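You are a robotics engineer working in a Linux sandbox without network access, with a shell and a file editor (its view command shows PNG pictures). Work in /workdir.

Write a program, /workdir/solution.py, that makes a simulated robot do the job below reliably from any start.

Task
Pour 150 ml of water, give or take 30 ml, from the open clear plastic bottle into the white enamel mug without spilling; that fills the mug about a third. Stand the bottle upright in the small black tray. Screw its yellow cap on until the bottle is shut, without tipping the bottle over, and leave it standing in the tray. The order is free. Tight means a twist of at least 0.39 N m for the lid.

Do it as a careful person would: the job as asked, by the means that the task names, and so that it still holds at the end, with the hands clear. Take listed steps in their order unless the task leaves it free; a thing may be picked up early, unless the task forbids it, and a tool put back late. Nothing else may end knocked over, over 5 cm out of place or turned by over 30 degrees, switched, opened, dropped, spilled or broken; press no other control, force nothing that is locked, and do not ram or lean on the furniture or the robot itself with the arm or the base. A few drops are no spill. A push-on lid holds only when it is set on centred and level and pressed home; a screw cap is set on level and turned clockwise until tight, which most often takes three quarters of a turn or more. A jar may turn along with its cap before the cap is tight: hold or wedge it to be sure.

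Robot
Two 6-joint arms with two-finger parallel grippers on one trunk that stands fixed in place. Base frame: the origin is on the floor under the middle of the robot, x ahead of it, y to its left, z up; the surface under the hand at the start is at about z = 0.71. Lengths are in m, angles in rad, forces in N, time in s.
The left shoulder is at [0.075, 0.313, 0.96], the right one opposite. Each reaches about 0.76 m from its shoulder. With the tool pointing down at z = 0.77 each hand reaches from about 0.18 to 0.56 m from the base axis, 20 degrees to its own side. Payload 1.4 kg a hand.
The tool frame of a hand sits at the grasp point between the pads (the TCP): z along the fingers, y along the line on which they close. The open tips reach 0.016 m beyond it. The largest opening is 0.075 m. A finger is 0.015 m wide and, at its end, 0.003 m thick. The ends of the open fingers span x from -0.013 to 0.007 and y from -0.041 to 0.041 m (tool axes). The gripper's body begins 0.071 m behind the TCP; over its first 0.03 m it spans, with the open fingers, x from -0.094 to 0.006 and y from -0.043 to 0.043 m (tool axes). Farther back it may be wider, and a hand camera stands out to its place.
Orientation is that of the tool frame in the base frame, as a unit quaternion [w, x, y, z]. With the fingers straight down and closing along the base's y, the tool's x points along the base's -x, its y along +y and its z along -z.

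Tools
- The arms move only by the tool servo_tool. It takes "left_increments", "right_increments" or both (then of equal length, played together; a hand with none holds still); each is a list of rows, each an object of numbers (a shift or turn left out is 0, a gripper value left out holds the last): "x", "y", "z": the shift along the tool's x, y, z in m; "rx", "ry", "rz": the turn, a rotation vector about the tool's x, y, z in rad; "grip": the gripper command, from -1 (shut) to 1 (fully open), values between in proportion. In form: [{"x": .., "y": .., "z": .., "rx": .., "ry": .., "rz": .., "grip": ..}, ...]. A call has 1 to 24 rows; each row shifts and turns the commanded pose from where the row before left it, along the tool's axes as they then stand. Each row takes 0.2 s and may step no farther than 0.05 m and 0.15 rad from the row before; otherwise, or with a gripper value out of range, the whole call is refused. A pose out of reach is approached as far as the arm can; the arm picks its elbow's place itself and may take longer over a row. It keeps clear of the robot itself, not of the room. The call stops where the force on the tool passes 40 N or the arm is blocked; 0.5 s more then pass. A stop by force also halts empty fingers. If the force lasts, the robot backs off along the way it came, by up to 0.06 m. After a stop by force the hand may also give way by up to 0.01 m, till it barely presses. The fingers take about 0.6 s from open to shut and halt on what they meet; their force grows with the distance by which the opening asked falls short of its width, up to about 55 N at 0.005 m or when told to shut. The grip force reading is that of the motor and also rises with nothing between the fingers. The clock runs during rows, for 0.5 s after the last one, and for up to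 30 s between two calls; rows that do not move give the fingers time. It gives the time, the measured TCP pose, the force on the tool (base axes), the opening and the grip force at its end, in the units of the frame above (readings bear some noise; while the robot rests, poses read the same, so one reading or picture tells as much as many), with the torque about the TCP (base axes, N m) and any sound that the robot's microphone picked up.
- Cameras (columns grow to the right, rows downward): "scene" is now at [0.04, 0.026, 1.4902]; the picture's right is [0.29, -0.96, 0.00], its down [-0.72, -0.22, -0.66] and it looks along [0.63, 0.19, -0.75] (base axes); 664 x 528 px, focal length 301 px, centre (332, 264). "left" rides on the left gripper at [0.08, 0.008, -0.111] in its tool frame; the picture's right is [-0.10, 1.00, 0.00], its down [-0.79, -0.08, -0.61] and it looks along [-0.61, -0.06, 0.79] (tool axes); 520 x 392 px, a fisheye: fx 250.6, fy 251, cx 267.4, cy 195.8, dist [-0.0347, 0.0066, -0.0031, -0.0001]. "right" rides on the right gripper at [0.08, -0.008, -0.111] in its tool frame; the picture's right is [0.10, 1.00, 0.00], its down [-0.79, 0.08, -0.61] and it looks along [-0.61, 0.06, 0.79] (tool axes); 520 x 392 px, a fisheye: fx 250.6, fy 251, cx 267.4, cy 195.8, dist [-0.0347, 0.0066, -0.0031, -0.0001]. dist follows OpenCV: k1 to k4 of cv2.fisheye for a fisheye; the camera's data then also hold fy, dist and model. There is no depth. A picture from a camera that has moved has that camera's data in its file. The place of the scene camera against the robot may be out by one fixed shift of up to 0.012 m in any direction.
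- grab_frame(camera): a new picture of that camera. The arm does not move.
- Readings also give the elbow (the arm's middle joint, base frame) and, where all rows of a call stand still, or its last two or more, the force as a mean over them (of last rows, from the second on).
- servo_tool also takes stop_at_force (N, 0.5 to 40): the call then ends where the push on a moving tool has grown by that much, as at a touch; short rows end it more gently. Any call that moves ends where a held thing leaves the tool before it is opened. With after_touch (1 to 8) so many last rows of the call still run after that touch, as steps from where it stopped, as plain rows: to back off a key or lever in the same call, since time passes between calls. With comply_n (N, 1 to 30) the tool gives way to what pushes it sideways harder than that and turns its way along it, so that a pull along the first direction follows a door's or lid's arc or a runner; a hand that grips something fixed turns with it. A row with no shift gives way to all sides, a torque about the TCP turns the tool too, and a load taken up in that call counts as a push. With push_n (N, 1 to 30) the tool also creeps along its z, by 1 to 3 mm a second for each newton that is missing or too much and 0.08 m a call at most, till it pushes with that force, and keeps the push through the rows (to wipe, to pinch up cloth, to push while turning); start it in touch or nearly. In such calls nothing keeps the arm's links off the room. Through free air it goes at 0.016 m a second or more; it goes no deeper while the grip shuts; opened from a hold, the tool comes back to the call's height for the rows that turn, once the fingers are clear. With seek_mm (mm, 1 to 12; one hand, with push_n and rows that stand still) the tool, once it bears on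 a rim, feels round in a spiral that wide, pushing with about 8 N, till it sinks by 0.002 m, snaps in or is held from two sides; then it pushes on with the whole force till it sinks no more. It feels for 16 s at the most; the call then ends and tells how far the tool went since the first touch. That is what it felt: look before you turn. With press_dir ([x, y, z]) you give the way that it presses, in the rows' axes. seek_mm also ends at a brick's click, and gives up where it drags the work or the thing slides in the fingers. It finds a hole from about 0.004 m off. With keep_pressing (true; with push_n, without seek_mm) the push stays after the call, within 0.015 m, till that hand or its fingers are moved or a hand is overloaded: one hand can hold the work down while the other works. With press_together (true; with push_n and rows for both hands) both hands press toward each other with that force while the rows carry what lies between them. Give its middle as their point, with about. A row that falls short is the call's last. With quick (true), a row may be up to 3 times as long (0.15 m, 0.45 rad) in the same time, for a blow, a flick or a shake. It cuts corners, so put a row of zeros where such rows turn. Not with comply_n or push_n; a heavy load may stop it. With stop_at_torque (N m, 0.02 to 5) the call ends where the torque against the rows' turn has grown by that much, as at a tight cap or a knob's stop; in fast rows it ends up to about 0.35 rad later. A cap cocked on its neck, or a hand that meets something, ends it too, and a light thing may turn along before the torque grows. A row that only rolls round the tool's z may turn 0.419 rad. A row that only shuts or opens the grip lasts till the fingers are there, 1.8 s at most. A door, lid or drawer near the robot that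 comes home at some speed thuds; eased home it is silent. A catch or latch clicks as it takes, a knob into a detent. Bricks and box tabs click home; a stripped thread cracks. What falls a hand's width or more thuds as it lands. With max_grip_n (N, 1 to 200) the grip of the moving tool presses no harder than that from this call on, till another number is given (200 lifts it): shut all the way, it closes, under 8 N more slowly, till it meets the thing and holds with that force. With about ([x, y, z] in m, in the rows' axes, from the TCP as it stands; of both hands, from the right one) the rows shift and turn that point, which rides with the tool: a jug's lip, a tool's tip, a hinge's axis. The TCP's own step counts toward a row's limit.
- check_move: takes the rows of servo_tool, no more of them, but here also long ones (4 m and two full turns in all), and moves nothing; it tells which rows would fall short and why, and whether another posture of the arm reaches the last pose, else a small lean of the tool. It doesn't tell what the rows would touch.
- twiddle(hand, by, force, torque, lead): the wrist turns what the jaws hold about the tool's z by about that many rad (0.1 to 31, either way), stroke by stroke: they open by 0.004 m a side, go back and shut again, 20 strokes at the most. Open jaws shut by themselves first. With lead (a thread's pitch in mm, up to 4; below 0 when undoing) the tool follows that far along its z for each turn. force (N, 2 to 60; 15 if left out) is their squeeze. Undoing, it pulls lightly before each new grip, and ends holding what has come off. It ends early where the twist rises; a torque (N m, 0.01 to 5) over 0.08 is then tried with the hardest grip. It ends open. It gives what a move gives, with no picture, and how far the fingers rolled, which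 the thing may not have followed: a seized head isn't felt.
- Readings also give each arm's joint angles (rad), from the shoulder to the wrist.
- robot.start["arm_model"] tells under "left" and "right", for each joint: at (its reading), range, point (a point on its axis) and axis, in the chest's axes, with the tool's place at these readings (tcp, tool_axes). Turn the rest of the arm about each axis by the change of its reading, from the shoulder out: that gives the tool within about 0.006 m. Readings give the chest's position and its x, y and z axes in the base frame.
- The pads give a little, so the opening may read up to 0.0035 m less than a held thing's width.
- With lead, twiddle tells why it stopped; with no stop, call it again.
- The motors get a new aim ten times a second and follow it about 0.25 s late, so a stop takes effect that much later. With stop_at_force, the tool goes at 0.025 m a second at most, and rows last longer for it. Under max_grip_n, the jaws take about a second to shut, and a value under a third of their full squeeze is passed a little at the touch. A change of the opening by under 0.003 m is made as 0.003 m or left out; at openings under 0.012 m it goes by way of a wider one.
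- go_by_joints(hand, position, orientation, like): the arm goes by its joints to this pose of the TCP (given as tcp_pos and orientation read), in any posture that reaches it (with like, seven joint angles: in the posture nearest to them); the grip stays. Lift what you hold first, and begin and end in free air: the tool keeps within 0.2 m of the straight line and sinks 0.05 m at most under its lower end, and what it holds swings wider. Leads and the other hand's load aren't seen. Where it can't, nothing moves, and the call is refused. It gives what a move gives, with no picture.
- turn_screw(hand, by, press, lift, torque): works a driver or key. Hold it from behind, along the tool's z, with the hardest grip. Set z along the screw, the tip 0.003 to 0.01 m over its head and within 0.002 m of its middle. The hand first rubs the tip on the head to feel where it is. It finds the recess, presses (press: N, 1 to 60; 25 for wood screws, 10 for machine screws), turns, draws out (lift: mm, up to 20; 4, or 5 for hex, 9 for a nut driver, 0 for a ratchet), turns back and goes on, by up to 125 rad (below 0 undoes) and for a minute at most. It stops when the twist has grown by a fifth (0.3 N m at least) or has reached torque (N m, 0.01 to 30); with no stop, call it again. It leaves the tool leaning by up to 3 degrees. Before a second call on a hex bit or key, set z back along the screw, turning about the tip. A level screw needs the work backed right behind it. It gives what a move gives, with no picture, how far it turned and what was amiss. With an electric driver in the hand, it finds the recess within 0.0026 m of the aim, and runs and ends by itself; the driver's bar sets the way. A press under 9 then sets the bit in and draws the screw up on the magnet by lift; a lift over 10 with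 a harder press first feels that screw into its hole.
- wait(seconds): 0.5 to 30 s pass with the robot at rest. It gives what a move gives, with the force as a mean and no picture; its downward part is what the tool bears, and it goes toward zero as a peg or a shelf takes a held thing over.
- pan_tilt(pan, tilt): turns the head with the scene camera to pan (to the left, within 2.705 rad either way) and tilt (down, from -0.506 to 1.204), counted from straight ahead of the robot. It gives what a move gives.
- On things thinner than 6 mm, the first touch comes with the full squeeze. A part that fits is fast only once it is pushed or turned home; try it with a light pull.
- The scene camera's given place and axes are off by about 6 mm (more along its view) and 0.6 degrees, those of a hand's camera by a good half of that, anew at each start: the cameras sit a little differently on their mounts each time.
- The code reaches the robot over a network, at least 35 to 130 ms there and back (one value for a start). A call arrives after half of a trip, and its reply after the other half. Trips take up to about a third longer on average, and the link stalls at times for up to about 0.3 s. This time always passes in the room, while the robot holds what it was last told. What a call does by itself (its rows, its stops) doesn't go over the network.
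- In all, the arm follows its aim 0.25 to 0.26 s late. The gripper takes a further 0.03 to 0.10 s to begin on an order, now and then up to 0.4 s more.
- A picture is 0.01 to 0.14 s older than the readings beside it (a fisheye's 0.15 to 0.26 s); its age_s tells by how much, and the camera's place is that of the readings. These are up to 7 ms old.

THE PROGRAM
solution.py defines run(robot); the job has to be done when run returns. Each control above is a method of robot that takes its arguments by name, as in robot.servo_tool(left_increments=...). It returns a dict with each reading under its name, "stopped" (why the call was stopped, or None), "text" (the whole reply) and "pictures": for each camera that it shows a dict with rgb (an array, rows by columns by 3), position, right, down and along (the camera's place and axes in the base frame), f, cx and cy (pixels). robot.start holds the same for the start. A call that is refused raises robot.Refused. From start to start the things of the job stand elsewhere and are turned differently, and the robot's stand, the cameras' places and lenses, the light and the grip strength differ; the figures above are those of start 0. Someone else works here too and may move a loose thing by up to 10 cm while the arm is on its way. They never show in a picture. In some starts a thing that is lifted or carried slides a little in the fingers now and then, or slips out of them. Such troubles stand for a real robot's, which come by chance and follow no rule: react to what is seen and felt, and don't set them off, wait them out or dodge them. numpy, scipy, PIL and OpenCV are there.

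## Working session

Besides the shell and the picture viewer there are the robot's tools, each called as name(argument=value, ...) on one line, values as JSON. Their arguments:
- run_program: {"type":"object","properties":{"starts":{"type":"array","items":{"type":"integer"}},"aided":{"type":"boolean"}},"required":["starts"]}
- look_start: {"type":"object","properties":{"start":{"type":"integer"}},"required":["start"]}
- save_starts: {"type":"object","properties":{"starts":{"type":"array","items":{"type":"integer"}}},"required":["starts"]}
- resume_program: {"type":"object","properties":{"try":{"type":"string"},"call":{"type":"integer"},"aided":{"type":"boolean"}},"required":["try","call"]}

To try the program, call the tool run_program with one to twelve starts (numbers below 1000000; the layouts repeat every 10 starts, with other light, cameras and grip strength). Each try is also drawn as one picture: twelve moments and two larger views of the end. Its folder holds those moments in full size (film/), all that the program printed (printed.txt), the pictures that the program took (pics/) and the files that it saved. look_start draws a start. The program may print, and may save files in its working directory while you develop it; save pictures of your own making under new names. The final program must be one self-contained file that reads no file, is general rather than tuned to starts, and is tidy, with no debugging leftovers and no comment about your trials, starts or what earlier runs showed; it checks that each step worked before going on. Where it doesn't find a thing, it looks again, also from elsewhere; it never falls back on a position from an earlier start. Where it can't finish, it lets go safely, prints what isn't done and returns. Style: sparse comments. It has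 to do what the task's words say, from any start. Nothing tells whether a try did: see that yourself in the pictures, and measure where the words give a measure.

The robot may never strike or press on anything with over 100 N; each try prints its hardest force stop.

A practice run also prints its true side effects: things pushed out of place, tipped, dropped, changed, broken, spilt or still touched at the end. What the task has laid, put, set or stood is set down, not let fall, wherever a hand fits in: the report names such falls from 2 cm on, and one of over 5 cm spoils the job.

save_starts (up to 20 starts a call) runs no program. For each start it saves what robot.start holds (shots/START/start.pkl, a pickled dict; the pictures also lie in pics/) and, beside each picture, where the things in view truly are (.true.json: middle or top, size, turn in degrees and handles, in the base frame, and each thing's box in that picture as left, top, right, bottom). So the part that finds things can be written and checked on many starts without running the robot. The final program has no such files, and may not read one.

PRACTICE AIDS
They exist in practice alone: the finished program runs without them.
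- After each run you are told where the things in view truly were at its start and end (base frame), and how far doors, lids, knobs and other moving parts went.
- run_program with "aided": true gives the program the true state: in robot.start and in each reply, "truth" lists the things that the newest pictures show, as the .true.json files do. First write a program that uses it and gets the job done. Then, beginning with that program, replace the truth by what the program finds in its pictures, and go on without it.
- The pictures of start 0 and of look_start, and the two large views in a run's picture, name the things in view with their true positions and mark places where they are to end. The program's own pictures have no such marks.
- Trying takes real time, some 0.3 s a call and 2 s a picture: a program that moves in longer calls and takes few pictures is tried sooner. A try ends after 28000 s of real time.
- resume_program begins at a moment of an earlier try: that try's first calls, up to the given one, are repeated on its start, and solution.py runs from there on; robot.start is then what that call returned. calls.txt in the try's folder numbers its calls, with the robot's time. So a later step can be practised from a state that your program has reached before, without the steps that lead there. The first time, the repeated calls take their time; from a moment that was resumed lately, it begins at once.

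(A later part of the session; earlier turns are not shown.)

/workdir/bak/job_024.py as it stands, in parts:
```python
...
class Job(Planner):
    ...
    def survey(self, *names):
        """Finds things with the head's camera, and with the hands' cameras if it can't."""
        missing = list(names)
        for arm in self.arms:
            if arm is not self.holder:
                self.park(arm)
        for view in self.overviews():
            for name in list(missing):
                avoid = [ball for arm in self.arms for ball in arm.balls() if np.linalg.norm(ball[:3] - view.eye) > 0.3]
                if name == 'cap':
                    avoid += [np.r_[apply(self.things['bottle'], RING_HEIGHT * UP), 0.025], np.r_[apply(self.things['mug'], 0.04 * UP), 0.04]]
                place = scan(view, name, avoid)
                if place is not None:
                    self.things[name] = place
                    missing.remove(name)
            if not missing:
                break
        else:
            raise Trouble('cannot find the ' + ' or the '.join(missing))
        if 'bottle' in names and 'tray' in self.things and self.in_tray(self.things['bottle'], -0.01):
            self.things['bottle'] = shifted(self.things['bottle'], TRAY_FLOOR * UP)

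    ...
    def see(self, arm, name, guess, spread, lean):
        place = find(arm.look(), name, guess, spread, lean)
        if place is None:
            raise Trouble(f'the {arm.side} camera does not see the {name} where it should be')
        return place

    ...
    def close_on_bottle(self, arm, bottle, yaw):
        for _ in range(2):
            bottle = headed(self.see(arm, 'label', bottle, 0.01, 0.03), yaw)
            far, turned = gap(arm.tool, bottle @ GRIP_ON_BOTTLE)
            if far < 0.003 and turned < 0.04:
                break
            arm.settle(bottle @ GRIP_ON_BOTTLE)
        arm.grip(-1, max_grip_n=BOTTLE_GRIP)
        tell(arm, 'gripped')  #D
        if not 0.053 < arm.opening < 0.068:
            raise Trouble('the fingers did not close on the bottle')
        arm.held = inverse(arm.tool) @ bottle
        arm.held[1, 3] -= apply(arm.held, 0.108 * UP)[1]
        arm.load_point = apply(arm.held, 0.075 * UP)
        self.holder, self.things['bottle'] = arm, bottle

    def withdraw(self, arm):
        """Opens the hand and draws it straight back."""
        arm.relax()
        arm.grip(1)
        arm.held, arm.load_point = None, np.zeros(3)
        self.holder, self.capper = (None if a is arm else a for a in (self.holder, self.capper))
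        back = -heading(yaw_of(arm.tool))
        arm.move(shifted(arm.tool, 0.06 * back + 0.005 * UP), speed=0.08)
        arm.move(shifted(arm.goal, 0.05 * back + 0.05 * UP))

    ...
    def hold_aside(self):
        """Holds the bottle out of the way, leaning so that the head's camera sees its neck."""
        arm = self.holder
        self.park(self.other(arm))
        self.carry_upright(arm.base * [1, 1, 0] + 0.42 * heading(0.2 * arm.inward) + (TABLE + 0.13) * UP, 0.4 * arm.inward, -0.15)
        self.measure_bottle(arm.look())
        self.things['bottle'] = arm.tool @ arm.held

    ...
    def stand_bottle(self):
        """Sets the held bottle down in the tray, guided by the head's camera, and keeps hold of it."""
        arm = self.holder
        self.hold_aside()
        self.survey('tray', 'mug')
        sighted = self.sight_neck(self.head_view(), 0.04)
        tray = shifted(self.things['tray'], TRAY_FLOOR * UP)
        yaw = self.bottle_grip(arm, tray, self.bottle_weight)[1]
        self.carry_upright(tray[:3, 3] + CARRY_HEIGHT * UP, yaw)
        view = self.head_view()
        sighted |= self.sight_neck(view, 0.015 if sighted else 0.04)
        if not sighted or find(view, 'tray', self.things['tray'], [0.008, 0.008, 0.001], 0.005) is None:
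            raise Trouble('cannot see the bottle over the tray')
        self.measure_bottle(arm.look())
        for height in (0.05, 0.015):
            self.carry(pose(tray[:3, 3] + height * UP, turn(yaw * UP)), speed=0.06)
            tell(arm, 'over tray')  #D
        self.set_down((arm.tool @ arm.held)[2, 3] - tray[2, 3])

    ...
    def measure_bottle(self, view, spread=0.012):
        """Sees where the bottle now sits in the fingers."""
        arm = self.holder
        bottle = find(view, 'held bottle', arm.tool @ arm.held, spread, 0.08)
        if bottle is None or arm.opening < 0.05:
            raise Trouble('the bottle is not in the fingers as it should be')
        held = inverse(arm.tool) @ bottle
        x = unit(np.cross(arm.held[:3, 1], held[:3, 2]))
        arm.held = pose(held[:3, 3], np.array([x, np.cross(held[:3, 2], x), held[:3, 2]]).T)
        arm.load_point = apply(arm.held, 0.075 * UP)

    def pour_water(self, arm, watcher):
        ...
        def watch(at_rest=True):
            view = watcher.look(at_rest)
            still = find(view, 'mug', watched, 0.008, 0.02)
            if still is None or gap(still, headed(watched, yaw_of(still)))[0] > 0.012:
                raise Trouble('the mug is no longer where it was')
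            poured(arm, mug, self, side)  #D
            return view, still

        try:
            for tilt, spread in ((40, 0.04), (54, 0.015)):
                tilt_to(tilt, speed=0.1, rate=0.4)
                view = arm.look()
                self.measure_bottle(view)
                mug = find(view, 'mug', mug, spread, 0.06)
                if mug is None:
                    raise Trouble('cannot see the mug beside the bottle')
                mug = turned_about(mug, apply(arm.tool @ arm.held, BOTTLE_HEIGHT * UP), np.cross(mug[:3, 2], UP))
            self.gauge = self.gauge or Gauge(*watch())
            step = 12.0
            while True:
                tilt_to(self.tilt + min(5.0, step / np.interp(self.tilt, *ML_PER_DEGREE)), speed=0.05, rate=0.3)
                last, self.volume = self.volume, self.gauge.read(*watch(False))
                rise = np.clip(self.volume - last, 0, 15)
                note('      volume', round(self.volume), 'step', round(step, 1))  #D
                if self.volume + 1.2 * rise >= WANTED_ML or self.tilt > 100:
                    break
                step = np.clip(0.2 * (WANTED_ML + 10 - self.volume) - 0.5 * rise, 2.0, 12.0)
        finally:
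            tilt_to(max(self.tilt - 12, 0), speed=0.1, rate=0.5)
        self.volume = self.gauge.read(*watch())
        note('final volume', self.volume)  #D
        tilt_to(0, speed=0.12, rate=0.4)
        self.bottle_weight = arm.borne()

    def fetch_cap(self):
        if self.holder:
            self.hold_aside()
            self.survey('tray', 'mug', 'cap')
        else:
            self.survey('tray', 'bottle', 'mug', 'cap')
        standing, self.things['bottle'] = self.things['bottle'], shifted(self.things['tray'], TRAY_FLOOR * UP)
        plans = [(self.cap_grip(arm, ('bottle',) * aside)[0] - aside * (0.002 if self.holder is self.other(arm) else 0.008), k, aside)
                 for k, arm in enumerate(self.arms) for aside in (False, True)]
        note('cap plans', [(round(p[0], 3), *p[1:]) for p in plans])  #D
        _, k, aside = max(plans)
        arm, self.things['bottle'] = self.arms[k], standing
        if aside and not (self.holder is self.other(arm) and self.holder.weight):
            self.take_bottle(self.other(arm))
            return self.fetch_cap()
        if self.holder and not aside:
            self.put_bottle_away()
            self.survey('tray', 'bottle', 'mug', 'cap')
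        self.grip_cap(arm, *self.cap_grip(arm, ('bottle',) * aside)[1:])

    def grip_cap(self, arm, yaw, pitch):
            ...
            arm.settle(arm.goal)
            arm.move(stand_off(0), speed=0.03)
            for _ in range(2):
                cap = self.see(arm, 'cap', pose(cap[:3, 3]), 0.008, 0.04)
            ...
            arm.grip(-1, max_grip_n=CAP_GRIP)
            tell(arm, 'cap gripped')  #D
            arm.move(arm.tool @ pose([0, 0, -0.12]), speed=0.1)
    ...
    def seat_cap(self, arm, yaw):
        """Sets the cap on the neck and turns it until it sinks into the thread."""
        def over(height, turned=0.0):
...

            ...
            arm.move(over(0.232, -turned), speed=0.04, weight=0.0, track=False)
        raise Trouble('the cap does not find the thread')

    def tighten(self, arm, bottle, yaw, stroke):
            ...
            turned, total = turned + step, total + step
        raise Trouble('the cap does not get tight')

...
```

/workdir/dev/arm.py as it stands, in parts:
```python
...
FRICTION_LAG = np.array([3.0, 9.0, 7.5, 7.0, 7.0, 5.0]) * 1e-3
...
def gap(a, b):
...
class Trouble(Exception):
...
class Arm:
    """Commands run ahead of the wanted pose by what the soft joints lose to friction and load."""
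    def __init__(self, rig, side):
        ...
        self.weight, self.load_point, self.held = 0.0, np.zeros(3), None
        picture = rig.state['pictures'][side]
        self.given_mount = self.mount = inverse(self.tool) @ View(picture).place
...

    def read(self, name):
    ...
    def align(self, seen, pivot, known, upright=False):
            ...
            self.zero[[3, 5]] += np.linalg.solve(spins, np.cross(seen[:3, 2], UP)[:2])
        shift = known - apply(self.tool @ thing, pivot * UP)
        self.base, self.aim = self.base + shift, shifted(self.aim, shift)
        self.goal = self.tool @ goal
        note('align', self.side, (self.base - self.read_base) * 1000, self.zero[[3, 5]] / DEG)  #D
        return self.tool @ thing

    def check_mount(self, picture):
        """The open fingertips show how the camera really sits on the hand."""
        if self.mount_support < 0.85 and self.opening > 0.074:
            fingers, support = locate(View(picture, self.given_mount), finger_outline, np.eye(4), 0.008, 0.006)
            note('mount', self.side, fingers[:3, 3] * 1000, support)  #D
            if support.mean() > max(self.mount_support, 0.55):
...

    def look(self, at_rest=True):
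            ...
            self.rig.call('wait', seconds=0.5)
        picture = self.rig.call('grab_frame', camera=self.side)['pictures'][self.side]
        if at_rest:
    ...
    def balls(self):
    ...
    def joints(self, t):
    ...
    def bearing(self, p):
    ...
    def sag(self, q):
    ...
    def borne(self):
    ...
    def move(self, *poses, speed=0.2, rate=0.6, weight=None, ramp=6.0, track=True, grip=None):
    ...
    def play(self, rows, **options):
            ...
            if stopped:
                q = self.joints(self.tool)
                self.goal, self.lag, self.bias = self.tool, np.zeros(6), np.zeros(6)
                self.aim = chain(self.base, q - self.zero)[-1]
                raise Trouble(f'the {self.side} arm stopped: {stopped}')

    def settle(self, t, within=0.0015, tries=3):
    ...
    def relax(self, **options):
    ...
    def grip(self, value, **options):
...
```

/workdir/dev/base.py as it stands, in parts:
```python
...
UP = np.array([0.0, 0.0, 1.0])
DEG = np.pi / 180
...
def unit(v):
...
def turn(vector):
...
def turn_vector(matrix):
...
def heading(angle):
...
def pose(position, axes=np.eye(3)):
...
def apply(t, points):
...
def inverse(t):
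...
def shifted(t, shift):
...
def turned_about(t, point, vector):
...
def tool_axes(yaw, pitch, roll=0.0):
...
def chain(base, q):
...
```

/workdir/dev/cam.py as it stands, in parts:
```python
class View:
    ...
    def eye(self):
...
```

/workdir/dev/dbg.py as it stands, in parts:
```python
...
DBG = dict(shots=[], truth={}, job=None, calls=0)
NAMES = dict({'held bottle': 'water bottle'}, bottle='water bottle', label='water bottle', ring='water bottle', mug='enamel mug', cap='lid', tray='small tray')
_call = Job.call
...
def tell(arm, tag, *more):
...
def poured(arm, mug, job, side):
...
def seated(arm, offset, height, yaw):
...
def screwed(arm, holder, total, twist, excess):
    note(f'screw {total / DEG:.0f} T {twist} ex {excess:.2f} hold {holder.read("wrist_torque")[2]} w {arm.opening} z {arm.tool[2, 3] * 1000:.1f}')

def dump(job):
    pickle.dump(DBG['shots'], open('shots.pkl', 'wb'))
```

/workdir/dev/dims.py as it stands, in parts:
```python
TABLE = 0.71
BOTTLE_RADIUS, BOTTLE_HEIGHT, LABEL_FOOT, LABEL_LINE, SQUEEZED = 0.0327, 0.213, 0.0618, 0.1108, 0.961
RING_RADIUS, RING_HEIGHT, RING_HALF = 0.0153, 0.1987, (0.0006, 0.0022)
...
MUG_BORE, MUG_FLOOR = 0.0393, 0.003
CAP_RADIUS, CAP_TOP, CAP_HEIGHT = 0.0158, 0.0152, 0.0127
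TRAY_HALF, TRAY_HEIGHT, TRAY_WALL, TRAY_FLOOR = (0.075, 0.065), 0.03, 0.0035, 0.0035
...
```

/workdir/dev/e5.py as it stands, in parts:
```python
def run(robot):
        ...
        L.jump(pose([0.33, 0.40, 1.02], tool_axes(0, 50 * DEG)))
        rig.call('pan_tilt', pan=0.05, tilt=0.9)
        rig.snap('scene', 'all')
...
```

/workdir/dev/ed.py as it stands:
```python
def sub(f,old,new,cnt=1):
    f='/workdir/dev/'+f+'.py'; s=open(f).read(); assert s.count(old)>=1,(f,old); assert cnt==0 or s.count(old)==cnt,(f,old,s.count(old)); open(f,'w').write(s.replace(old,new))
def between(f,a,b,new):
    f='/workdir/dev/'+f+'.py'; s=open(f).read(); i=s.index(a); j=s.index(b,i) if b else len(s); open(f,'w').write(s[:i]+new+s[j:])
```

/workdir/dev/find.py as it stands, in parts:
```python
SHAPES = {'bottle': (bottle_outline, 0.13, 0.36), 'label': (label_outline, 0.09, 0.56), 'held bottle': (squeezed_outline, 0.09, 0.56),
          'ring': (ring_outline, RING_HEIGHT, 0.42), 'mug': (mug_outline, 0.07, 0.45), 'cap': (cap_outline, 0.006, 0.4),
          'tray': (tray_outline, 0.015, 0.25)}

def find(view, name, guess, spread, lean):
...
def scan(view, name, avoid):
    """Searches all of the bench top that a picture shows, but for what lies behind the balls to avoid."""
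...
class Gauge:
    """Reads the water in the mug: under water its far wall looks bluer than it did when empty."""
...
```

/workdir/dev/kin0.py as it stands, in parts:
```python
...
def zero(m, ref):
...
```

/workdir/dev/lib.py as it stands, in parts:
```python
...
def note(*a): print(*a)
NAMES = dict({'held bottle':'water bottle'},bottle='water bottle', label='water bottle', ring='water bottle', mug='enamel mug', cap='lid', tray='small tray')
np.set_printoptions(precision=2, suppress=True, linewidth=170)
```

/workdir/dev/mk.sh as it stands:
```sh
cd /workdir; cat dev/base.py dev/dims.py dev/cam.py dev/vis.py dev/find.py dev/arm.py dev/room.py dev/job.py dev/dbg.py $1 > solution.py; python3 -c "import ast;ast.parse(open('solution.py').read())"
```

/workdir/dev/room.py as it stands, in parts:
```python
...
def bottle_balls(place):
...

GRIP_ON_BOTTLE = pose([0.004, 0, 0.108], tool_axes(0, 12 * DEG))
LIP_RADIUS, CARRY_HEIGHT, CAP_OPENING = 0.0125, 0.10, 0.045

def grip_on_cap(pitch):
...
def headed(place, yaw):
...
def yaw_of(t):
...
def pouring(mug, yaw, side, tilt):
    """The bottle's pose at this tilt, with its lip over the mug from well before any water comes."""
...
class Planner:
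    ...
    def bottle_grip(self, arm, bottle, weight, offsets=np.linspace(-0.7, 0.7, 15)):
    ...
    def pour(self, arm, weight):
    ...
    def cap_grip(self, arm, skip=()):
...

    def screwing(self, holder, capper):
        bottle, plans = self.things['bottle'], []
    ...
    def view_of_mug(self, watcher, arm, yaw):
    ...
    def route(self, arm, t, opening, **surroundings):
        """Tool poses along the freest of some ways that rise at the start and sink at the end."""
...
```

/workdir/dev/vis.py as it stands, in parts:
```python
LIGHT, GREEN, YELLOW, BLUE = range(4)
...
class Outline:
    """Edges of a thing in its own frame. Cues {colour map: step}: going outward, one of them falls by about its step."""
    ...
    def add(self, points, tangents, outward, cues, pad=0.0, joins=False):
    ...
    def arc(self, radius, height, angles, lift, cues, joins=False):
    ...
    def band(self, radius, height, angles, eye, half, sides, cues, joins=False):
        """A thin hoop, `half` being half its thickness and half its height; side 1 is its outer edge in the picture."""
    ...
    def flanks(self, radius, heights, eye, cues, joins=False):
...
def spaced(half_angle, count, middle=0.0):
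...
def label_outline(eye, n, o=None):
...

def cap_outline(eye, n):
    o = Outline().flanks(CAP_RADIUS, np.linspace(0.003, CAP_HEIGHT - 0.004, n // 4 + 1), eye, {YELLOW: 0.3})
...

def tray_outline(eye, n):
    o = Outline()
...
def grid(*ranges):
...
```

```bash
cd /workdir && cp dev/job.py bak/job_mid.py && cat > dev/job.py <<'EOF'


WANTED_ML, TIGHT = 150.0, 0.5
BOTTLE_GRIP, CAP_GRIP, CAP_OPEN = 30, 40, CAP_OPENING / 0.0375 - 1
FULL_WEIGHT = 4.8
ML_PER_DEGREE = ((50, 64, 68, 72, 76, 80, 84, 92, 98), (2.0, 3.0, 4.5, 7.5, 13.0, 19.0, 23.0, 20.0, 10.0))


class Rig(Planner):
    """The robot, what its hands hold and where the things are."""

    def __init__(self, robot):
        super().__init__()
        self.robot, self.state = robot, dict(robot.start)
        self.arms = Arm(self, 'left'), Arm(self, 'right')
        self.holder = self.capper = None
        self.cap_on, self.doubted = False, set()

    def call(self, name, **arguments):
        reply = getattr(self.robot, name)(**arguments)
        self.state.update(reply)
        return reply

    def other(self, arm):
        return self.arms[arm is self.arms[0]]

    def obstacles(self, arm):
        other = self.other(arm)
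        return np.r_[other.balls(), bottle_balls(other.tool @ other.held)] if other is self.holder else other.balls()

    def travel(self, arm, t, grip=None):
        skip = ('bottle',) * bool(self.holder and self.holder.weight) + ('cap',) * bool(self.capper or self.cap_on)
        arm.move(*self.route(arm, t, arm.opening, skip=skip, others=self.obstacles(arm)), speed=0.24, rate=0.72, grip=grip)

    def park(self, arm):
        home = pose([0.33, -0.4 * arm.inward, 1.02], tool_axes(0, 50 * DEG))
        if gap(arm.tool, home)[0] > 0.05:
            self.travel(arm, home, grip=None if arm is self.capper else 1)

    def withdraw(self, arm, grip=1):
        """Opens the hand and draws it straight back."""
        arm.relax()
        arm.grip(grip)
        arm.held, arm.load_point = None, np.zeros(3)
        self.holder, self.capper = (None if a is arm else a for a in (self.holder, self.capper))
        arm.move(arm.tool @ pose([0, 0, -0.06]), speed=0.08)
        arm.move(shifted(arm.goal, 0.05 * (UP - heading(yaw_of(arm.goal)))))

    def shape(self, name):
        return 'capped ' + name if self.cap_on and name in ('bottle', 'ring') else name

    def survey(self, *names):
        """Finds things with the head's camera, and with the hands' cameras if it can't."""
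        missing = list(names)
        for arm in self.arms:
            if arm is not self.holder:
                self.park(arm)
        for view in self.overviews():
            for name in list(missing):
                avoid = [ball for arm in self.arms for ball in arm.balls() if np.linalg.norm(ball[:3] - view.eye) > 0.3]
                if name == 'cap':
                    avoid += [np.r_[apply(self.things['bottle'], RING_HEIGHT * UP), 0.025], np.r_[apply(self.things['mug'], 0.04 * UP), 0.04]]
                place = scan(view, self.shape(name), avoid)
                if place is not None:
                    self.things[name] = place
                    missing.remove(name)
            if not missing:
                break
        else:
            raise Trouble('cannot find the ' + ' or the '.join(missing))
        if 'bottle' in names and self.in_tray():
            self.things['bottle'] = shifted(self.things['bottle'], TRAY_FLOOR * UP)

    def head_view(self):
        return View(self.call('grab_frame', camera='scene')['pictures']['scene'])

    def overviews(self):
        for pan, tilt in ((0.05, 0.9), (-0.1, 1.0)):
            self.call('pan_tilt', pan=pan, tilt=tilt)
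            yield self.head_view()
        for spread in (0.45, 0.0, 0.85):
            for arm in self.arms:
                if arm is not self.holder:
                    yaw = arm.inward * spread
                    self.travel(arm, pose(arm.base + 0.44 * heading(yaw) + 0.06 * UP, tool_axes(yaw, 62 * DEG)))
                    view = arm.look()
                    self.park(arm)
                    yield view

    def in_tray(self):
        offset = apply(inverse(self.things['tray']), self.things['bottle'][:3, 3])[:2]
        return (np.abs(offset) < np.array(TRAY_HALF) - BOTTLE_RADIUS + 0.012).all()

    def see(self, arm, name, guess, spread, lean):
        place = find(arm.look(), self.shape(name), guess, spread, lean)
        if place is None:
            raise Trouble(f'the {arm.side} camera does not see the {name} where it should be')
        return place

    def align(self, arm, name, spread):
        """Makes the arm's readings agree with where the thing is known to stand."""
        known, pivot = self.things[name], SHAPES[name][1]
        try:
            seen = self.see(arm, name, known, spread, 0.06)
            seen = arm.align(seen, pivot, apply(known, pivot * UP), upright=name == 'bottle')
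            if np.hypot(*(arm.base - arm.read_base)[:2]) > 0.036 and name not in self.doubted:
                self.doubted.add(name)
                raise Trouble(f'the {name} seems to have been moved')
        except Trouble:
            arm.shift_base(arm.read_base - arm.base)
            raise
        return seen


class Carrying(Rig):
    """Takes the bottle up, carries it and stands it in the tray."""
    bottle_weight = FULL_WEIGHT

    def look_round(self, *more):
        if self.holder:
            self.hold_aside()
            self.survey('tray', 'mug', *more)
        else:
            self.survey('tray', 'bottle', 'mug', *more)

    def grip_bottle(self, arm, yaw):
        def stand_off(back, up):
            return shifted(headed(bottle, yaw) @ GRIP_ON_BOTTLE, up * UP - back * heading(yaw))

        bottle = self.things['bottle']
        self.travel(arm, stand_off(0.16, 0.06), grip=1)
        self.align(arm, 'bottle', 0.04)
        try:
            arm.move(stand_off(0.075, 0.01), speed=0.12)
            self.align(arm, 'bottle', 0.015)
            arm.move(stand_off(0.045, 0), speed=0.06)
            arm.settle(arm.goal)
            arm.move(stand_off(0, 0), speed=0.05)
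            for _ in range(2):
                bottle = headed(self.see(arm, 'label', bottle, 0.008, 0.015), yaw)
                far, turned = gap(arm.tool, stand_off(0, 0))
                if far < 0.003 and turned < 0.04:
                    break
                arm.settle(stand_off(0, 0))
            arm.grip(-1, max_grip_n=BOTTLE_GRIP)
            tell(arm, 'gripped')  #D
            if not 0.053 < arm.opening < 0.068:
                raise Trouble('the fingers did not close on the bottle')
        except Trouble:
            self.withdraw(arm)
            raise
        arm.held = inverse(arm.tool) @ bottle
        arm.held[1, 3] -= apply(arm.held, GRIP_HEIGHT * UP)[1]
        arm.load_point = apply(arm.held, 0.075 * UP)
        self.holder = arm

    def measure_bottle(self, view):
        """Sees where the bottle now sits in the fingers; gives how far it has slid."""
        arm = self.holder
        bottle = find(view, 'held bottle', arm.tool @ arm.held, 0.02, 0.08)
        if bottle is None or arm.opening < 0.05:
            raise Trouble('the bottle is not in the fingers as it should be')
        held = inverse(arm.tool) @ bottle
        x = unit(np.cross(arm.held[:3, 1], held[:3, 2]))
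        arm.held = pose(held[:3, 3], np.array([x, np.cross(held[:3, 2], x), held[:3, 2]]).T)
        arm.load_point = apply(arm.held, 0.075 * UP)
        note('    in hand', inverse(arm.held)[:3, 3] * 1000, turn_vector((arm.held @ GRIP_ON_BOTTLE)[:3, :3]) / DEG)  #D
        return gap(inverse(arm.held), GRIP_ON_BOTTLE)[0]

    def lift_bottle(self):
        arm = self.holder
        try:
            arm.move(arm.tool, weight=0.85 * self.bottle_weight, ramp=3.0)
            arm.move(shifted(arm.goal, 0.03 * UP), speed=0.06, track=False)
            if self.measure_bottle(arm.look()) > 0.012:
                raise Trouble('the bottle slid in the fingers')
        except Trouble:
            self.set_down(self.things['bottle'][2, 3])
            raise
        inward = -heading(arm.bearing(arm.goal[:3, 3]))
        arm.move(shifted(arm.tool, 0.02 * UP), speed=0.06)
        rise = TABLE + CARRY_HEIGHT - (arm.goal @ arm.held)[2, 3]
        arm.move(shifted(arm.goal, rise * UP), shifted(arm.goal, rise * UP + 0.03 * inward), speed=0.1)
        self.bottle_weight = arm.borne()
        tell(arm, 'lifted')  #D

    def set_down(self, floor):
        arm = self.holder
        if arm.weight:
            arm.move(shifted(arm.tool, min(0.0, floor - (arm.tool @ arm.held)[2, 3]) * UP), speed=0.02)
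            arm.relax(ramp=2.0)
            arm.relax()
        tell(arm, 'down')  #D
        self.things['bottle'] = pose((arm.tool @ arm.held)[:3, 3] * [1, 1, 0] + floor * UP)
        self.withdraw(arm)

    def carry(self, *places, **options):
        arm = self.holder
        arm.move(*[place @ inverse(arm.held) for place in places], **options)

    def carry_upright(self, foot, yaw, lean=0.0):
        arm = self.holder
        now = arm.tool @ arm.held
        here = pose(now[:3, 3], turn(yaw_of(now) * UP))
        rise = max(0.0, foot[2] - now[2, 3])
        self.carry(*[shifted(here, rise * UP)] * int(rise > 0.015), pose(foot, turn(yaw * UP) @ turn([0, lean, 0])), speed=0.12, rate=0.5)

    def hold_aside(self):
        """Holds the bottle out of the way, leaning so that the head's camera sees its neck."""
        arm = self.holder
        self.park(self.other(arm))
        self.carry_upright(arm.base * [1, 1, 0] + 0.42 * heading(0.2 * arm.inward) + (TABLE + 0.13) * UP, 0.4 * arm.inward, -0.15)
        self.measure_bottle(arm.look())
        self.things['bottle'] = arm.tool @ arm.held

    def sight_neck(self, view, spread):
        arm = self.holder
        felt = arm.tool @ arm.held
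        ring = find(view, self.shape('ring'), felt, [spread, spread, 0.001], 0.01)
        if ring is not None:
            arm.align(felt, RING_HEIGHT, apply(ring, RING_HEIGHT * UP))
        return ring is not None

    def stand_bottle(self):
        """Sets the held bottle down in the tray, guided by the head's camera."""
        arm = self.holder
        self.look_round()
        sighted = self.sight_neck(self.head_view(), 0.04)
        tray = shifted(self.things['tray'], TRAY_FLOOR * UP)
        yaw = self.bottle_grip(arm, tray, self.bottle_weight)[1]
        self.carry_upright(tray[:3, 3] + CARRY_HEIGHT * UP, yaw)
        view = self.head_view()
        sighted |= self.sight_neck(view, 0.015 if sighted else 0.04)
        if not sighted:
            arm.shift_base(arm.read_base - arm.base)
        if not sighted or find(view, 'tray', self.things['tray'], [0.008, 0.008, 0.001], 0.005) is None:
            raise Trouble('cannot see the bottle over the tray')
        self.measure_bottle(arm.look())
        for height in (0.05, 0.015):
            self.carry(pose(tray[:3, 3] + height * UP, turn(yaw * UP)), speed=0.06)
            tell(arm, 'over tray')  #D
        self.set_down(tray[2, 3])

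    def take_bottle(self, arm):
        if self.holder is self.other(arm):
            self.stand_bottle()
            self.look_round()
        if not self.holder:
            self.grip_bottle(arm, self.bottle_grip(arm, self.things['bottle'], self.bottle_weight)[1])
            self.lift_bottle()

    def put_bottle_in_tray(self):
        for _ in range(3):
            if self.holder:
                self.stand_bottle()
            self.look_round()
            if self.in_tray():
                return
            free = [arm for arm in self.arms if arm is not self.capper]
            self.take_bottle(max(free, key=lambda arm: self.bottle_grip(arm, self.things['bottle'], self.bottle_weight)))
        raise Trouble('the bottle does not stay in the tray')


class Pouring(Carrying):
    """One hand tilts the bottle by small steps while the other hand's camera watches the level in the mug."""
    gauge, volume, tilt, flowing_at = None, 0.0, 0.0, 0.0

    def fill_mug(self):
        self.look_round()
        grips = {arm: 0.03 if arm is self.holder else self.bottle_grip(arm, self.things['bottle'], self.bottle_weight)[0] for arm in self.arms}
        pours = {arm: self.pour(arm, self.bottle_weight)[0] for arm in self.arms}
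        note('plans', [(a.side, round(grips[a], 3), round(pours[a], 3)) for a in self.arms])  #D
        arm = max(self.arms, key=lambda a: max(min(grips[a], pours[a]), pours[a] - 0.012))
        if grips[arm] < min(0.008, grips[self.other(arm)]):
            self.take_bottle(self.other(arm))
        self.take_bottle(arm)
        watcher, yaw = self.other(arm), self.pour(arm, self.bottle_weight)[1]
        self.park(watcher)
        self.carry_upright(pouring(self.things['mug'][:3, 3], yaw, arm.inward, 0)[:3, 3], yaw)
        if self.measure_bottle(arm.look()) > 0.02:
            self.stand_bottle()
            raise Trouble('the bottle has slid too far to pour')
        self.travel(watcher, self.view_of_mug(watcher, arm, yaw))
        self.pour_water(arm, watcher, yaw)
        if self.volume < WANTED_ML - 15:
            raise Trouble('there is too little water in the mug')

    def pour_water(self, arm, watcher, yaw):
        def tilt_to(tilt, **options):
            tilts = np.linspace(self.tilt, tilt, int(abs(tilt - self.tilt) / 8) + 2)[1:]
            self.tilt = tilt
            self.carry(*[pouring(mug[:3, 3], yaw, arm.inward, t * DEG) for t in tilts], **options)

        def watch(at_rest=True):
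            view = watcher.look(at_rest)
            still = find(view, 'mug', watched, 0.008, 0.02)
            if still is None or gap(still, headed(watched, yaw_of(still)))[0] > 0.012:
                raise Trouble('the mug is no longer where it was')
            poured(arm, mug, self, arm.inward)  #D
            return view, still

        mug = self.things['mug']
        watched = self.see(watcher, 'mug', mug, 0.04, 0.06)
        try:
            for tilt, spread in ((40, 0.04), (54, 0.015)):
                tilt_to(tilt, speed=0.1, rate=0.4)
                view = arm.look()
                self.measure_bottle(view)
                seen = find(view, 'mug', mug, spread, 0.06)
                if seen is None:
                    raise Trouble('cannot see the mug beside the bottle')
                mug = turned_about(seen, apply(arm.tool @ arm.held, BOTTLE_HEIGHT * UP), np.cross(seen[:3, 2], UP))
            self.gauge = self.gauge or Gauge(*watch())
            self.meter(tilt_to, watch)
            tilt_to(self.tilt - 12, speed=0.1, rate=0.5)
            self.volume = self.gauge.read(*watch()) or self.volume
            note('final volume', self.volume)  #D
        finally:
            tilt_to(0, speed=0.12, rate=0.4)
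        self.bottle_weight = arm.borne()

    def meter(self, tilt_to, watch):
        loads, rise = [], 0.0
        if self.volume:
            tilt_to(max(self.tilt, self.flowing_at - 5), speed=0.05, rate=0.3)
        while self.volume + 1.2 * rise < WANTED_ML and self.tilt < 100:
            step = np.clip(0.2 * (WANTED_ML + 10 - self.volume) - 0.5 * rise, 2.0, 12.0)
            tilt_to(self.tilt + min(5.0, step / np.interp(self.tilt, *ML_PER_DEGREE)), speed=0.05, rate=0.3)
            loads.append(self.holder.borne())
            last, seen = self.volume, self.gauge.read(*watch(False))
            lost = 102 * (np.mean(loads[:8]) - np.mean(loads[-6:]))
            if seen > max(last - 20, 0):
                self.volume = seen
            elif last > 40 or lost > 110:
                self.volume = max(last + step, 110 * (lost > 110))
            rise = np.clip(self.volume - last, 0, 15)
            self.flowing_at = self.tilt
            note('      volume', round(self.volume), 'seen', round(seen), 'step', round(step, 1), 'lost', round(lost))  #D


class Capping(Carrying):
    """One hand holds the bottle in the tray while the other sets the cap on and screws it down."""
    screwed, cap_grasp, screwer = 0.0, None, None

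    def fetch_cap(self):
        self.look_round('cap')
        standing, self.things['bottle'] = self.things['bottle'], shifted(self.things['tray'], TRAY_FLOOR * UP)
        plans = [(self.cap_grip(arm, ('bottle',) * aside)[0] - aside * (0.002 if self.holder is self.other(arm) else 0.008), k, aside)
                 for k, arm in enumerate(self.arms) for aside in (False, True)]
        note('cap plans', [(round(float(p[0]), 3), *p[1:]) for p in plans])  #D
        _, k, aside = max(plans)
        arm, self.things['bottle'] = self.arms[k], standing
        if aside and self.holder is not self.other(arm):
            self.take_bottle(self.other(arm))
            self.look_round('cap')
        elif self.holder and not aside:
            self.stand_bottle()
            self.look_round('cap')
        self.pick_cap(arm, ('bottle',) * aside)

    def pick_cap(self, arm, skip):
        def stand_off(back):
            return pose(cap[:3, 3], turn(yaw * UP)) @ grip_on_cap(pitch) @ pose([0, 0, -back])

        cap = self.things['cap']
        for spread in (0.04, 0.02):
            ease, yaw, pitch = self.cap_grip(arm, skip)
            note('cap grip', ease, yaw / DEG, pitch / DEG)  #D
            self.travel(arm, shifted(stand_off(0.12), 0.02 * UP), grip=CAP_OPEN)
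            self.align(arm, 'cap', spread)
        self.cap_grasp = arm.held = inverse(grip_on_cap(pitch))
        try:
            arm.move(stand_off(0.04), speed=0.1)
            cap = self.see(arm, 'cap', cap, 0.012, 0.04)
            arm.move(stand_off(0.02), speed=0.05)
            arm.settle(arm.goal)
            arm.move(stand_off(0), speed=0.03)
            self.pinch_cap(arm, 0.008, 0.04)
            arm.move(arm.tool @ pose([0, 0, -0.025]), speed=0.05)
            if not self.measure_cap(arm, arm.look(), 0.012, 0.08) or gap(arm.held, self.cap_grasp)[0] > 0.006:
                arm.move(arm.goal @ pose([0, 0, 0.025]), speed=0.03)
                raise Trouble('the cap does not sit well in the fingers')
        except Trouble:
            self.withdraw(arm, CAP_OPEN)
            raise
        self.capper = self.screwer = arm
        arm.move(arm.goal @ pose([0, 0, -0.095]), speed=0.1)

    def pinch_cap(self, arm, spread, lean):
        """Brings the open fingers to where the cap is seen to be, and shuts them."""
        wanted = arm.goal
        for _ in range(2):
            cap = find(arm.look(), 'cap', wanted @ arm.held, spread, lean)
            if cap is not None:
                wanted = shifted(wanted, cap[:3, 3] - (wanted @ arm.held)[:3, 3])
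            if gap(arm.tool, wanted)[0] < 0.002:
                break
            arm.settle(wanted, tries=2)
        if gap(arm.tool, wanted)[0] > 0.004:
            raise Trouble('the fingers do not get to the cap')
        arm.grip(-1, max_grip_n=CAP_GRIP)
        tell(arm, 'cap gripped')  #D
        if not 0.026 < arm.opening < 0.035:
            raise Trouble('the fingers did not close on the cap')

    def measure_cap(self, arm, view, spread, lean):
        cap = find(view, 'cap', arm.tool @ arm.held, spread, lean)
        if cap is not None:
            arm.held = inverse(arm.tool) @ headed(cap, yaw_of(arm.tool))
            note('    cap in hand', (inverse(self.cap_grasp) @ arm.held)[:3, 3] * 1000, turn_vector((inverse(self.cap_grasp) @ arm.held)[:3, :3]) / DEG)  #D
        return cap is not None and arm.opening > 0.026

    def put_cap_down(self):
        arm = self.capper
        spots = self.things['cap'][:3, 3] + grid([0, -0.04], [0, -0.05, 0.05], [0])
        poses = [pose(spot, turn((arm.bearing(spot) + offset) * UP)) @ inverse(arm.held) for spot in spots for offset in spaced(1.0, 11)]
        t = max(poses, key=lambda t: self.ease(arm, [t, t @ pose([0, 0, -0.1])], CAP_OPENING, skip=('cap',), others=self.obstacles(arm)))
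        self.travel(arm, shifted(t @ pose([0, 0, -0.08]), 0.02 * UP))
        arm.move(shifted(t, 0.02 * UP), speed=0.08)
        arm.move(shifted(t, -0.012 * UP), speed=0.03)
        self.withdraw(arm, CAP_OPEN)

    def close_bottle(self):
        if not self.capper and not self.cap_on:
            self.fetch_cap()
        self.put_bottle_in_tray()
        arm, holder, bottle = self.screwer, self.other(self.screwer), self.things['bottle']
        arm.held = arm.held if self.capper else self.cap_grasp
        ease, hold_yaw, yaw, stroke = self.screwing(holder, arm)
        note('screwing', ease, hold_yaw / DEG, yaw / DEG, stroke / DEG)  #D
        stand_off = shifted(headed(bottle, yaw), 0.255 * UP - 0.11 * heading(yaw)) @ inverse(arm.held)
        self.travel(arm, stand_off, grip=None if self.capper else CAP_OPEN)
        self.align(arm, 'bottle', 0.04)
        arm.move(stand_off, speed=0.1)
        self.align(arm, 'bottle', 0.012)
        if self.capper and not self.measure_cap(arm, arm.look(), 0.012, 0.15):
            if arm.opening > 0.026:
                self.put_cap_down()
            raise Trouble('the cap is not in the fingers as it should be')
        self.grip_bottle(holder, hold_yaw)
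        try:
            if self.cap_on:
                self.take_cap_on_neck(arm, headed(bottle, yaw))
            else:
                self.seat_cap(arm, bottle, yaw)
            self.tighten(arm, yaw, stroke)
        finally:
            if self.cap_on:
                self.withdraw(arm, CAP_OPEN)
            else:
                arm.move(turned_about(shifted(arm.tool, 0.025 * UP), bottle[:3, 3], 0.3 * UP), stand_off, speed=0.06, weight=0.0)
            self.park(arm)
            self.withdraw(holder)
            self.park(holder)

    def seat_cap(self, arm, bottle, yaw):
        """Sets the cap on the neck and turns it until it sinks into the thread."""
        def over(height, turned=0.0):
            return shifted(headed(bottle, yaw + turned), height * UP + trim) @ inverse(arm.held)

        def miss():
            view = arm.look()
            self.measure_cap(arm, view, 0.002, 0.015)
            ring = find(view, 'ring', bottle, 0.008, 0.01)
            if ring is None or arm.opening < 0.026:
                raise Trouble('cannot see the cap over the neck')
            offset = apply(ring, RING_HEIGHT * UP) - (arm.tool @ arm.held)[:3, 3]
            seated(arm, offset * [1, 1, 0], RING_HEIGHT - offset[2], yaw)  #D
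            return offset * [1, 1, 0], RING_HEIGHT - offset[2]

        trim = np.zeros(3)
        arm.move(over(0.24), speed=0.08)
        offset, height = miss()
        bottle = pose((arm.tool @ arm.held)[:3, 3] + offset - height * UP)
        for nudge in (0, 0.002, -0.002, 0, 0.004, -0.004):
            for _ in range(4):
                arm.bias = np.zeros(6)
                arm.move(over(0.232, 0.25), speed=0.06, track=False)
                arm.move(over(0.218), speed=0.03, rate=0.4, track=False)
                offset, height = miss()
                offset = offset + nudge * heading(yaw)
                trim = trim + offset * (0.5 if np.linalg.norm(offset) < 0.001 else 0.9) - 0.7 * (height - 0.218) * UP
                if np.linalg.norm(offset) < 0.0013:
                    break
            arm.move(over(0.211, -0.05), speed=0.02, track=False, weight=-2.5)
            for turned in (0.35, 0.65):
                arm.move(over(0.209, -turned), rate=0.4, track=False)
                if miss()[1] < BOTTLE_HEIGHT - 0.0035:
                    self.cap_on, self.screwed = True, turned
                    return
            arm.move(over(0.232, -turned), speed=0.04, weight=0.0, track=False)
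        raise Trouble('the cap does not find the thread')

    def take_cap_on_neck(self, arm, bottle):
        grasp = shifted(bottle, CAP_SEAT * UP) @ inverse(arm.held)
        arm.move(grasp @ pose([0, 0, -0.045]), speed=0.08)
        cap = self.see(arm, 'ring', bottle, 0.012, 0.01)
        grasp = shifted(grasp, apply(cap, CAP_SEAT * UP) - apply(bottle, CAP_SEAT * UP))
        arm.move(grasp @ pose([0, 0, -0.02]), speed=0.05)
        arm.settle(arm.goal)
        arm.move(grasp, speed=0.03)
        self.pinch_cap(arm, [0.006, 0.006, 0.0015], 0.005)
        arm.move(arm.tool, weight=-1.0, track=False)

    def twist_cap(self, arm, angle, **options):
        end, centre = arm.goal, (arm.goal @ arm.held)[:3, 3]
        arm.move(*[turned_about(end, centre, a * UP) for a in np.linspace(0, angle, int(abs(angle) / 0.18) + 2)[1:]], track=False, **options)

    def regrip_cap(self, arm, angle):
        arm.move(arm.tool, weight=0.0, track=False)
        arm.grip(CAP_OPEN)
        self.twist_cap(arm, angle, rate=0.7)
        arm.settle(arm.goal)
        self.pinch_cap(arm, [0.006, 0.006, 0.0015], 0.005)
        arm.move(arm.tool, weight=-1.0, track=False)

    def tighten(self, arm, yaw, stroke):
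        running = []
        while self.screwed < 4 * np.pi:
            turned, twist = yaw - yaw_of(arm.goal), arm.read('wrist_torque')[2]
            excess = twist - min(np.median(running) if len(running) > 2 else np.inf, 0.2)
            screwed(arm, self.other(arm), self.screwed, twist, excess)  #D
            if excess > TIGHT and self.screwed > 2.2:
                return
            if excess > TIGHT:
                self.take_cap_off(arm, yaw, stroke)
                raise Trouble('the cap went on crooked')
            if excess < 0.1 and turned > 0.1:
                running.append(twist)
            step = 0.175 if excess < 0.12 else 0.06
            if turned + step > stroke + (0.02 if excess < 0.12 else 0.2):
                self.regrip_cap(arm, turned)
            self.twist_cap(arm, -step, rate=0.45)
            self.screwed += step
        raise Trouble('the cap does not get tight')

    def take_cap_off(self, arm, yaw, stroke):
        while True:
            turned = yaw - yaw_of(arm.goal)
            self.twist_cap(arm, turned, rate=0.45, weight=0.0)
            self.screwed -= turned
            if self.screwed < -0.5:
                break
            self.regrip_cap(arm, -stroke)
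        self.cap_on, self.capper = False, arm


class Job(Pouring, Capping):
    def attempt(self, step, tries=6):
        for _ in range(tries):
            try:
                self.let_go_of_lost_things()
                step()
                return True
            except (Trouble, self.robot.Refused) as trouble:
                print(f'Trouble: {trouble}.')
                note('TROUBLE', trouble)  #D
        return False

    def let_go_of_lost_things(self):
        if self.capper and self.capper.opening < 0.026:
            self.withdraw(self.capper, CAP_OPEN)
        if self.holder and (self.holder.opening < 0.05 or not self.holder.weight):
            self.withdraw(self.holder)

    def free_hands(self):
        if self.holder and not self.attempt(self.stand_bottle, 2):
            self.carry_upright(self.taken_from[:3, 3] + CARRY_HEIGHT * UP, self.holder.bearing(self.taken_from[:3, 3]))
            self.set_down(self.taken_from[2, 3])
        if self.capper:
            self.put_cap_down()
        for arm in self.arms:
            self.park(arm)


def run(robot):
    job = Job(robot)
    steps = (('pour the water', job.fill_mug), ('screw the cap on', job.close_bottle),
             ('stand the bottle in the tray', job.put_bottle_in_tray))
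    for k, (_, step) in enumerate(steps):
        if not job.attempt(step):
            job.attempt(job.free_hands, 2)
            print('Not done: ' + '; '.join(name for name, _ in steps[k:]) + '.')
            return
    print(f'Done: about {job.volume:.0f} ml are in the mug and the shut bottle stands in the tray.')
EOF
python3 - <<'EOF'
exec(open('/workdir/dev/ed.py').read())
sub('job',"""        self.holder = arm

    def measure_bottle""","""        self.holder, self.taken_from = arm, self.things['bottle']

    def measure_bottle""")
sub('job',"    bottle_weight = FULL_WEIGHT\n","    bottle_weight, taken_from = FULL_WEIGHT, None\n")
sub('job',"self.set_down(self.things['bottle'][2, 3])","self.set_down(self.taken_from[2, 3])")
between('arm',"        shift = known - apply(self.tool @ thing","    def check_mount","""        self.goal = self.tool @ goal
        self.shift_base(known - apply(self.tool @ thing, pivot * UP))
        note('align', self.side, (self.base - self.read_base) * 1000, self.zero[[3, 5]] / DEG)  #D
        return self.tool @ thing

    def shift_base(self, shift):
        self.base, self.aim, self.goal = self.base + shift, shifted(self.aim, shift), shifted(self.goal, shift)

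""")
between('arm',"                q = self.joints(self.tool)\n                self.goal, self.lag","                raise Trouble","""                self.weight *= 'left the tool' not in stopped
                q = self.joints(self.tool)
                droop = self.weight * self.sag(q)
                self.goal, self.lag, self.bias = self.tool, np.clip(-droop, -FRICTION_LAG, FRICTION_LAG), np.zeros(6)
                self.aim = chain(self.base, q - self.zero + self.lag + droop)[-1]
""")
sub('room',"GRIP_ON_BOTTLE = pose([0.004, 0, 0.108], tool_axes(0, 12 * DEG))\nLIP_RADIUS, CARRY_HEIGHT, CAP_OPENING = 0.0125, 0.10, 0.045",
 "GRIP_HEIGHT, LIP_RADIUS, CARRY_HEIGHT, CAP_OPENING = 0.108, 0.0125, 0.10, 0.045\nGRIP_ON_BOTTLE = pose([0.004, 0, GRIP_HEIGHT], tool_axes(0, 12 * DEG))")
sub('dims',"CAP_RADIUS, CAP_TOP, CAP_HEIGHT = 0.0158, 0.0152, 0.0127","CAP_RADIUS, CAP_TOP, CAP_HEIGHT, CAP_SEAT = 0.0158, 0.0152, 0.0127, 0.205")
between('vis',"def cap_outline(eye, n):","def tray_outline","""def cap_outline(eye, n, foot=0.0):
    top = foot + CAP_HEIGHT
    o = Outline().flanks(CAP_RADIUS, np.linspace(foot + 0.003, top - 0.004, n // 4 + 1), eye, {YELLOW: 0.3})
    if foot:
        o.band(RING_RADIUS, RING_HEIGHT, spaced(1.1, n // 2), eye, RING_HALF, (1,), {YELLOW: 0.18})
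    else:
        o.arc(CAP_RADIUS, 0, spaced(1.1, n // 2, 0 if eye[2] > 0 else np.pi), -1, {YELLOW: 0.3})
    return o.arc(CAP_TOP, top, spaced(1.1, n // 2, np.pi if eye[2] > top else 0), 1, {YELLOW: 0.3})


def capped_ring_outline(eye, n):
    return cap_outline(eye, n, CAP_SEAT)


def capped_bottle_outline(eye, n):
    return label_outline(eye, n, capped_ring_outline(eye, n))


""")
sub('find',"""          'tray': (tray_outline, 0.015, 0.25)}""","""          'tray': (tray_outline, 0.015, 0.25), 'capped bottle': (capped_bottle_outline, 0.13, 0.36),
          'capped ring': (capped_ring_outline, RING_HEIGHT, 0.42)}""")
sub('dbg',"NAMES = dict({'held bottle': 'water bottle'}","NAMES = dict({'held bottle': 'water bottle', 'capped bottle': 'water bottle', 'capped ring': 'water bottle'}")
sub('dbg',"""def dump(job):
    pickle.dump(DBG['shots'], open('shots.pkl', 'wb'))""","""_run = run
def run(robot):
    try:
        _run(robot)
    finally:
        pickle.dump(DBG['shots'], open('shots.pkl', 'wb'))""")
EOF
sh dev/mk.sh; cat dev/lib.py; sed -n '/def align/,/def shift_base/p' dev/arm.py
```

```text
exec(open('/workdir/dev/d.py').read())
for f in ('find','arm','room'): exec(open(f'/workdir/dev/{f}.py').read())
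LAST={}
def found(view,name,place,support,guess,strayed,*a): LAST.update(place=place,support=support,strayed=strayed)
def scanned(view,name,place,score,support): LAST.update(place=place,support=support,score=score)
def gauged(view,profile,heights,level,contrast): LAST.update(profile=profile,heights=heights,level=level,contrast=contrast)
def note(*a): print(*a)
NAMES = dict({'held bottle':'water bottle'},bottle='water bottle', label='water bottle', ring='water bottle', mug='enamel mug', cap='lid', tray='small tray')
np.set_printoptions(precision=2, suppress=True, linewidth=170)
    def align(self, seen, pivot, known, upright=False):
        """Corrects the readings so that a thing, as this hand has it, is at the known point (and upright)."""
        thing, goal = inverse(self.tool) @ seen, inverse(self.tool) @ self.goal
        if upright:
            spins = jacobian(self.base, self.joints(self.tool))[3:5, [3, 5]]
            self.zero[[3, 5]] += np.linalg.solve(spins, np.cross(seen[:3, 2], UP)[:2])
        self.goal = self.tool @ goal
        self.shift_base(known - apply(self.tool @ thing, pivot * UP))
        note('align', self.side, (self.base - self.read_base) * 1000, self.zero[[3, 5]] / DEG)  #D
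        return self.tool @ thing

    def shift_base(self, shift):
```

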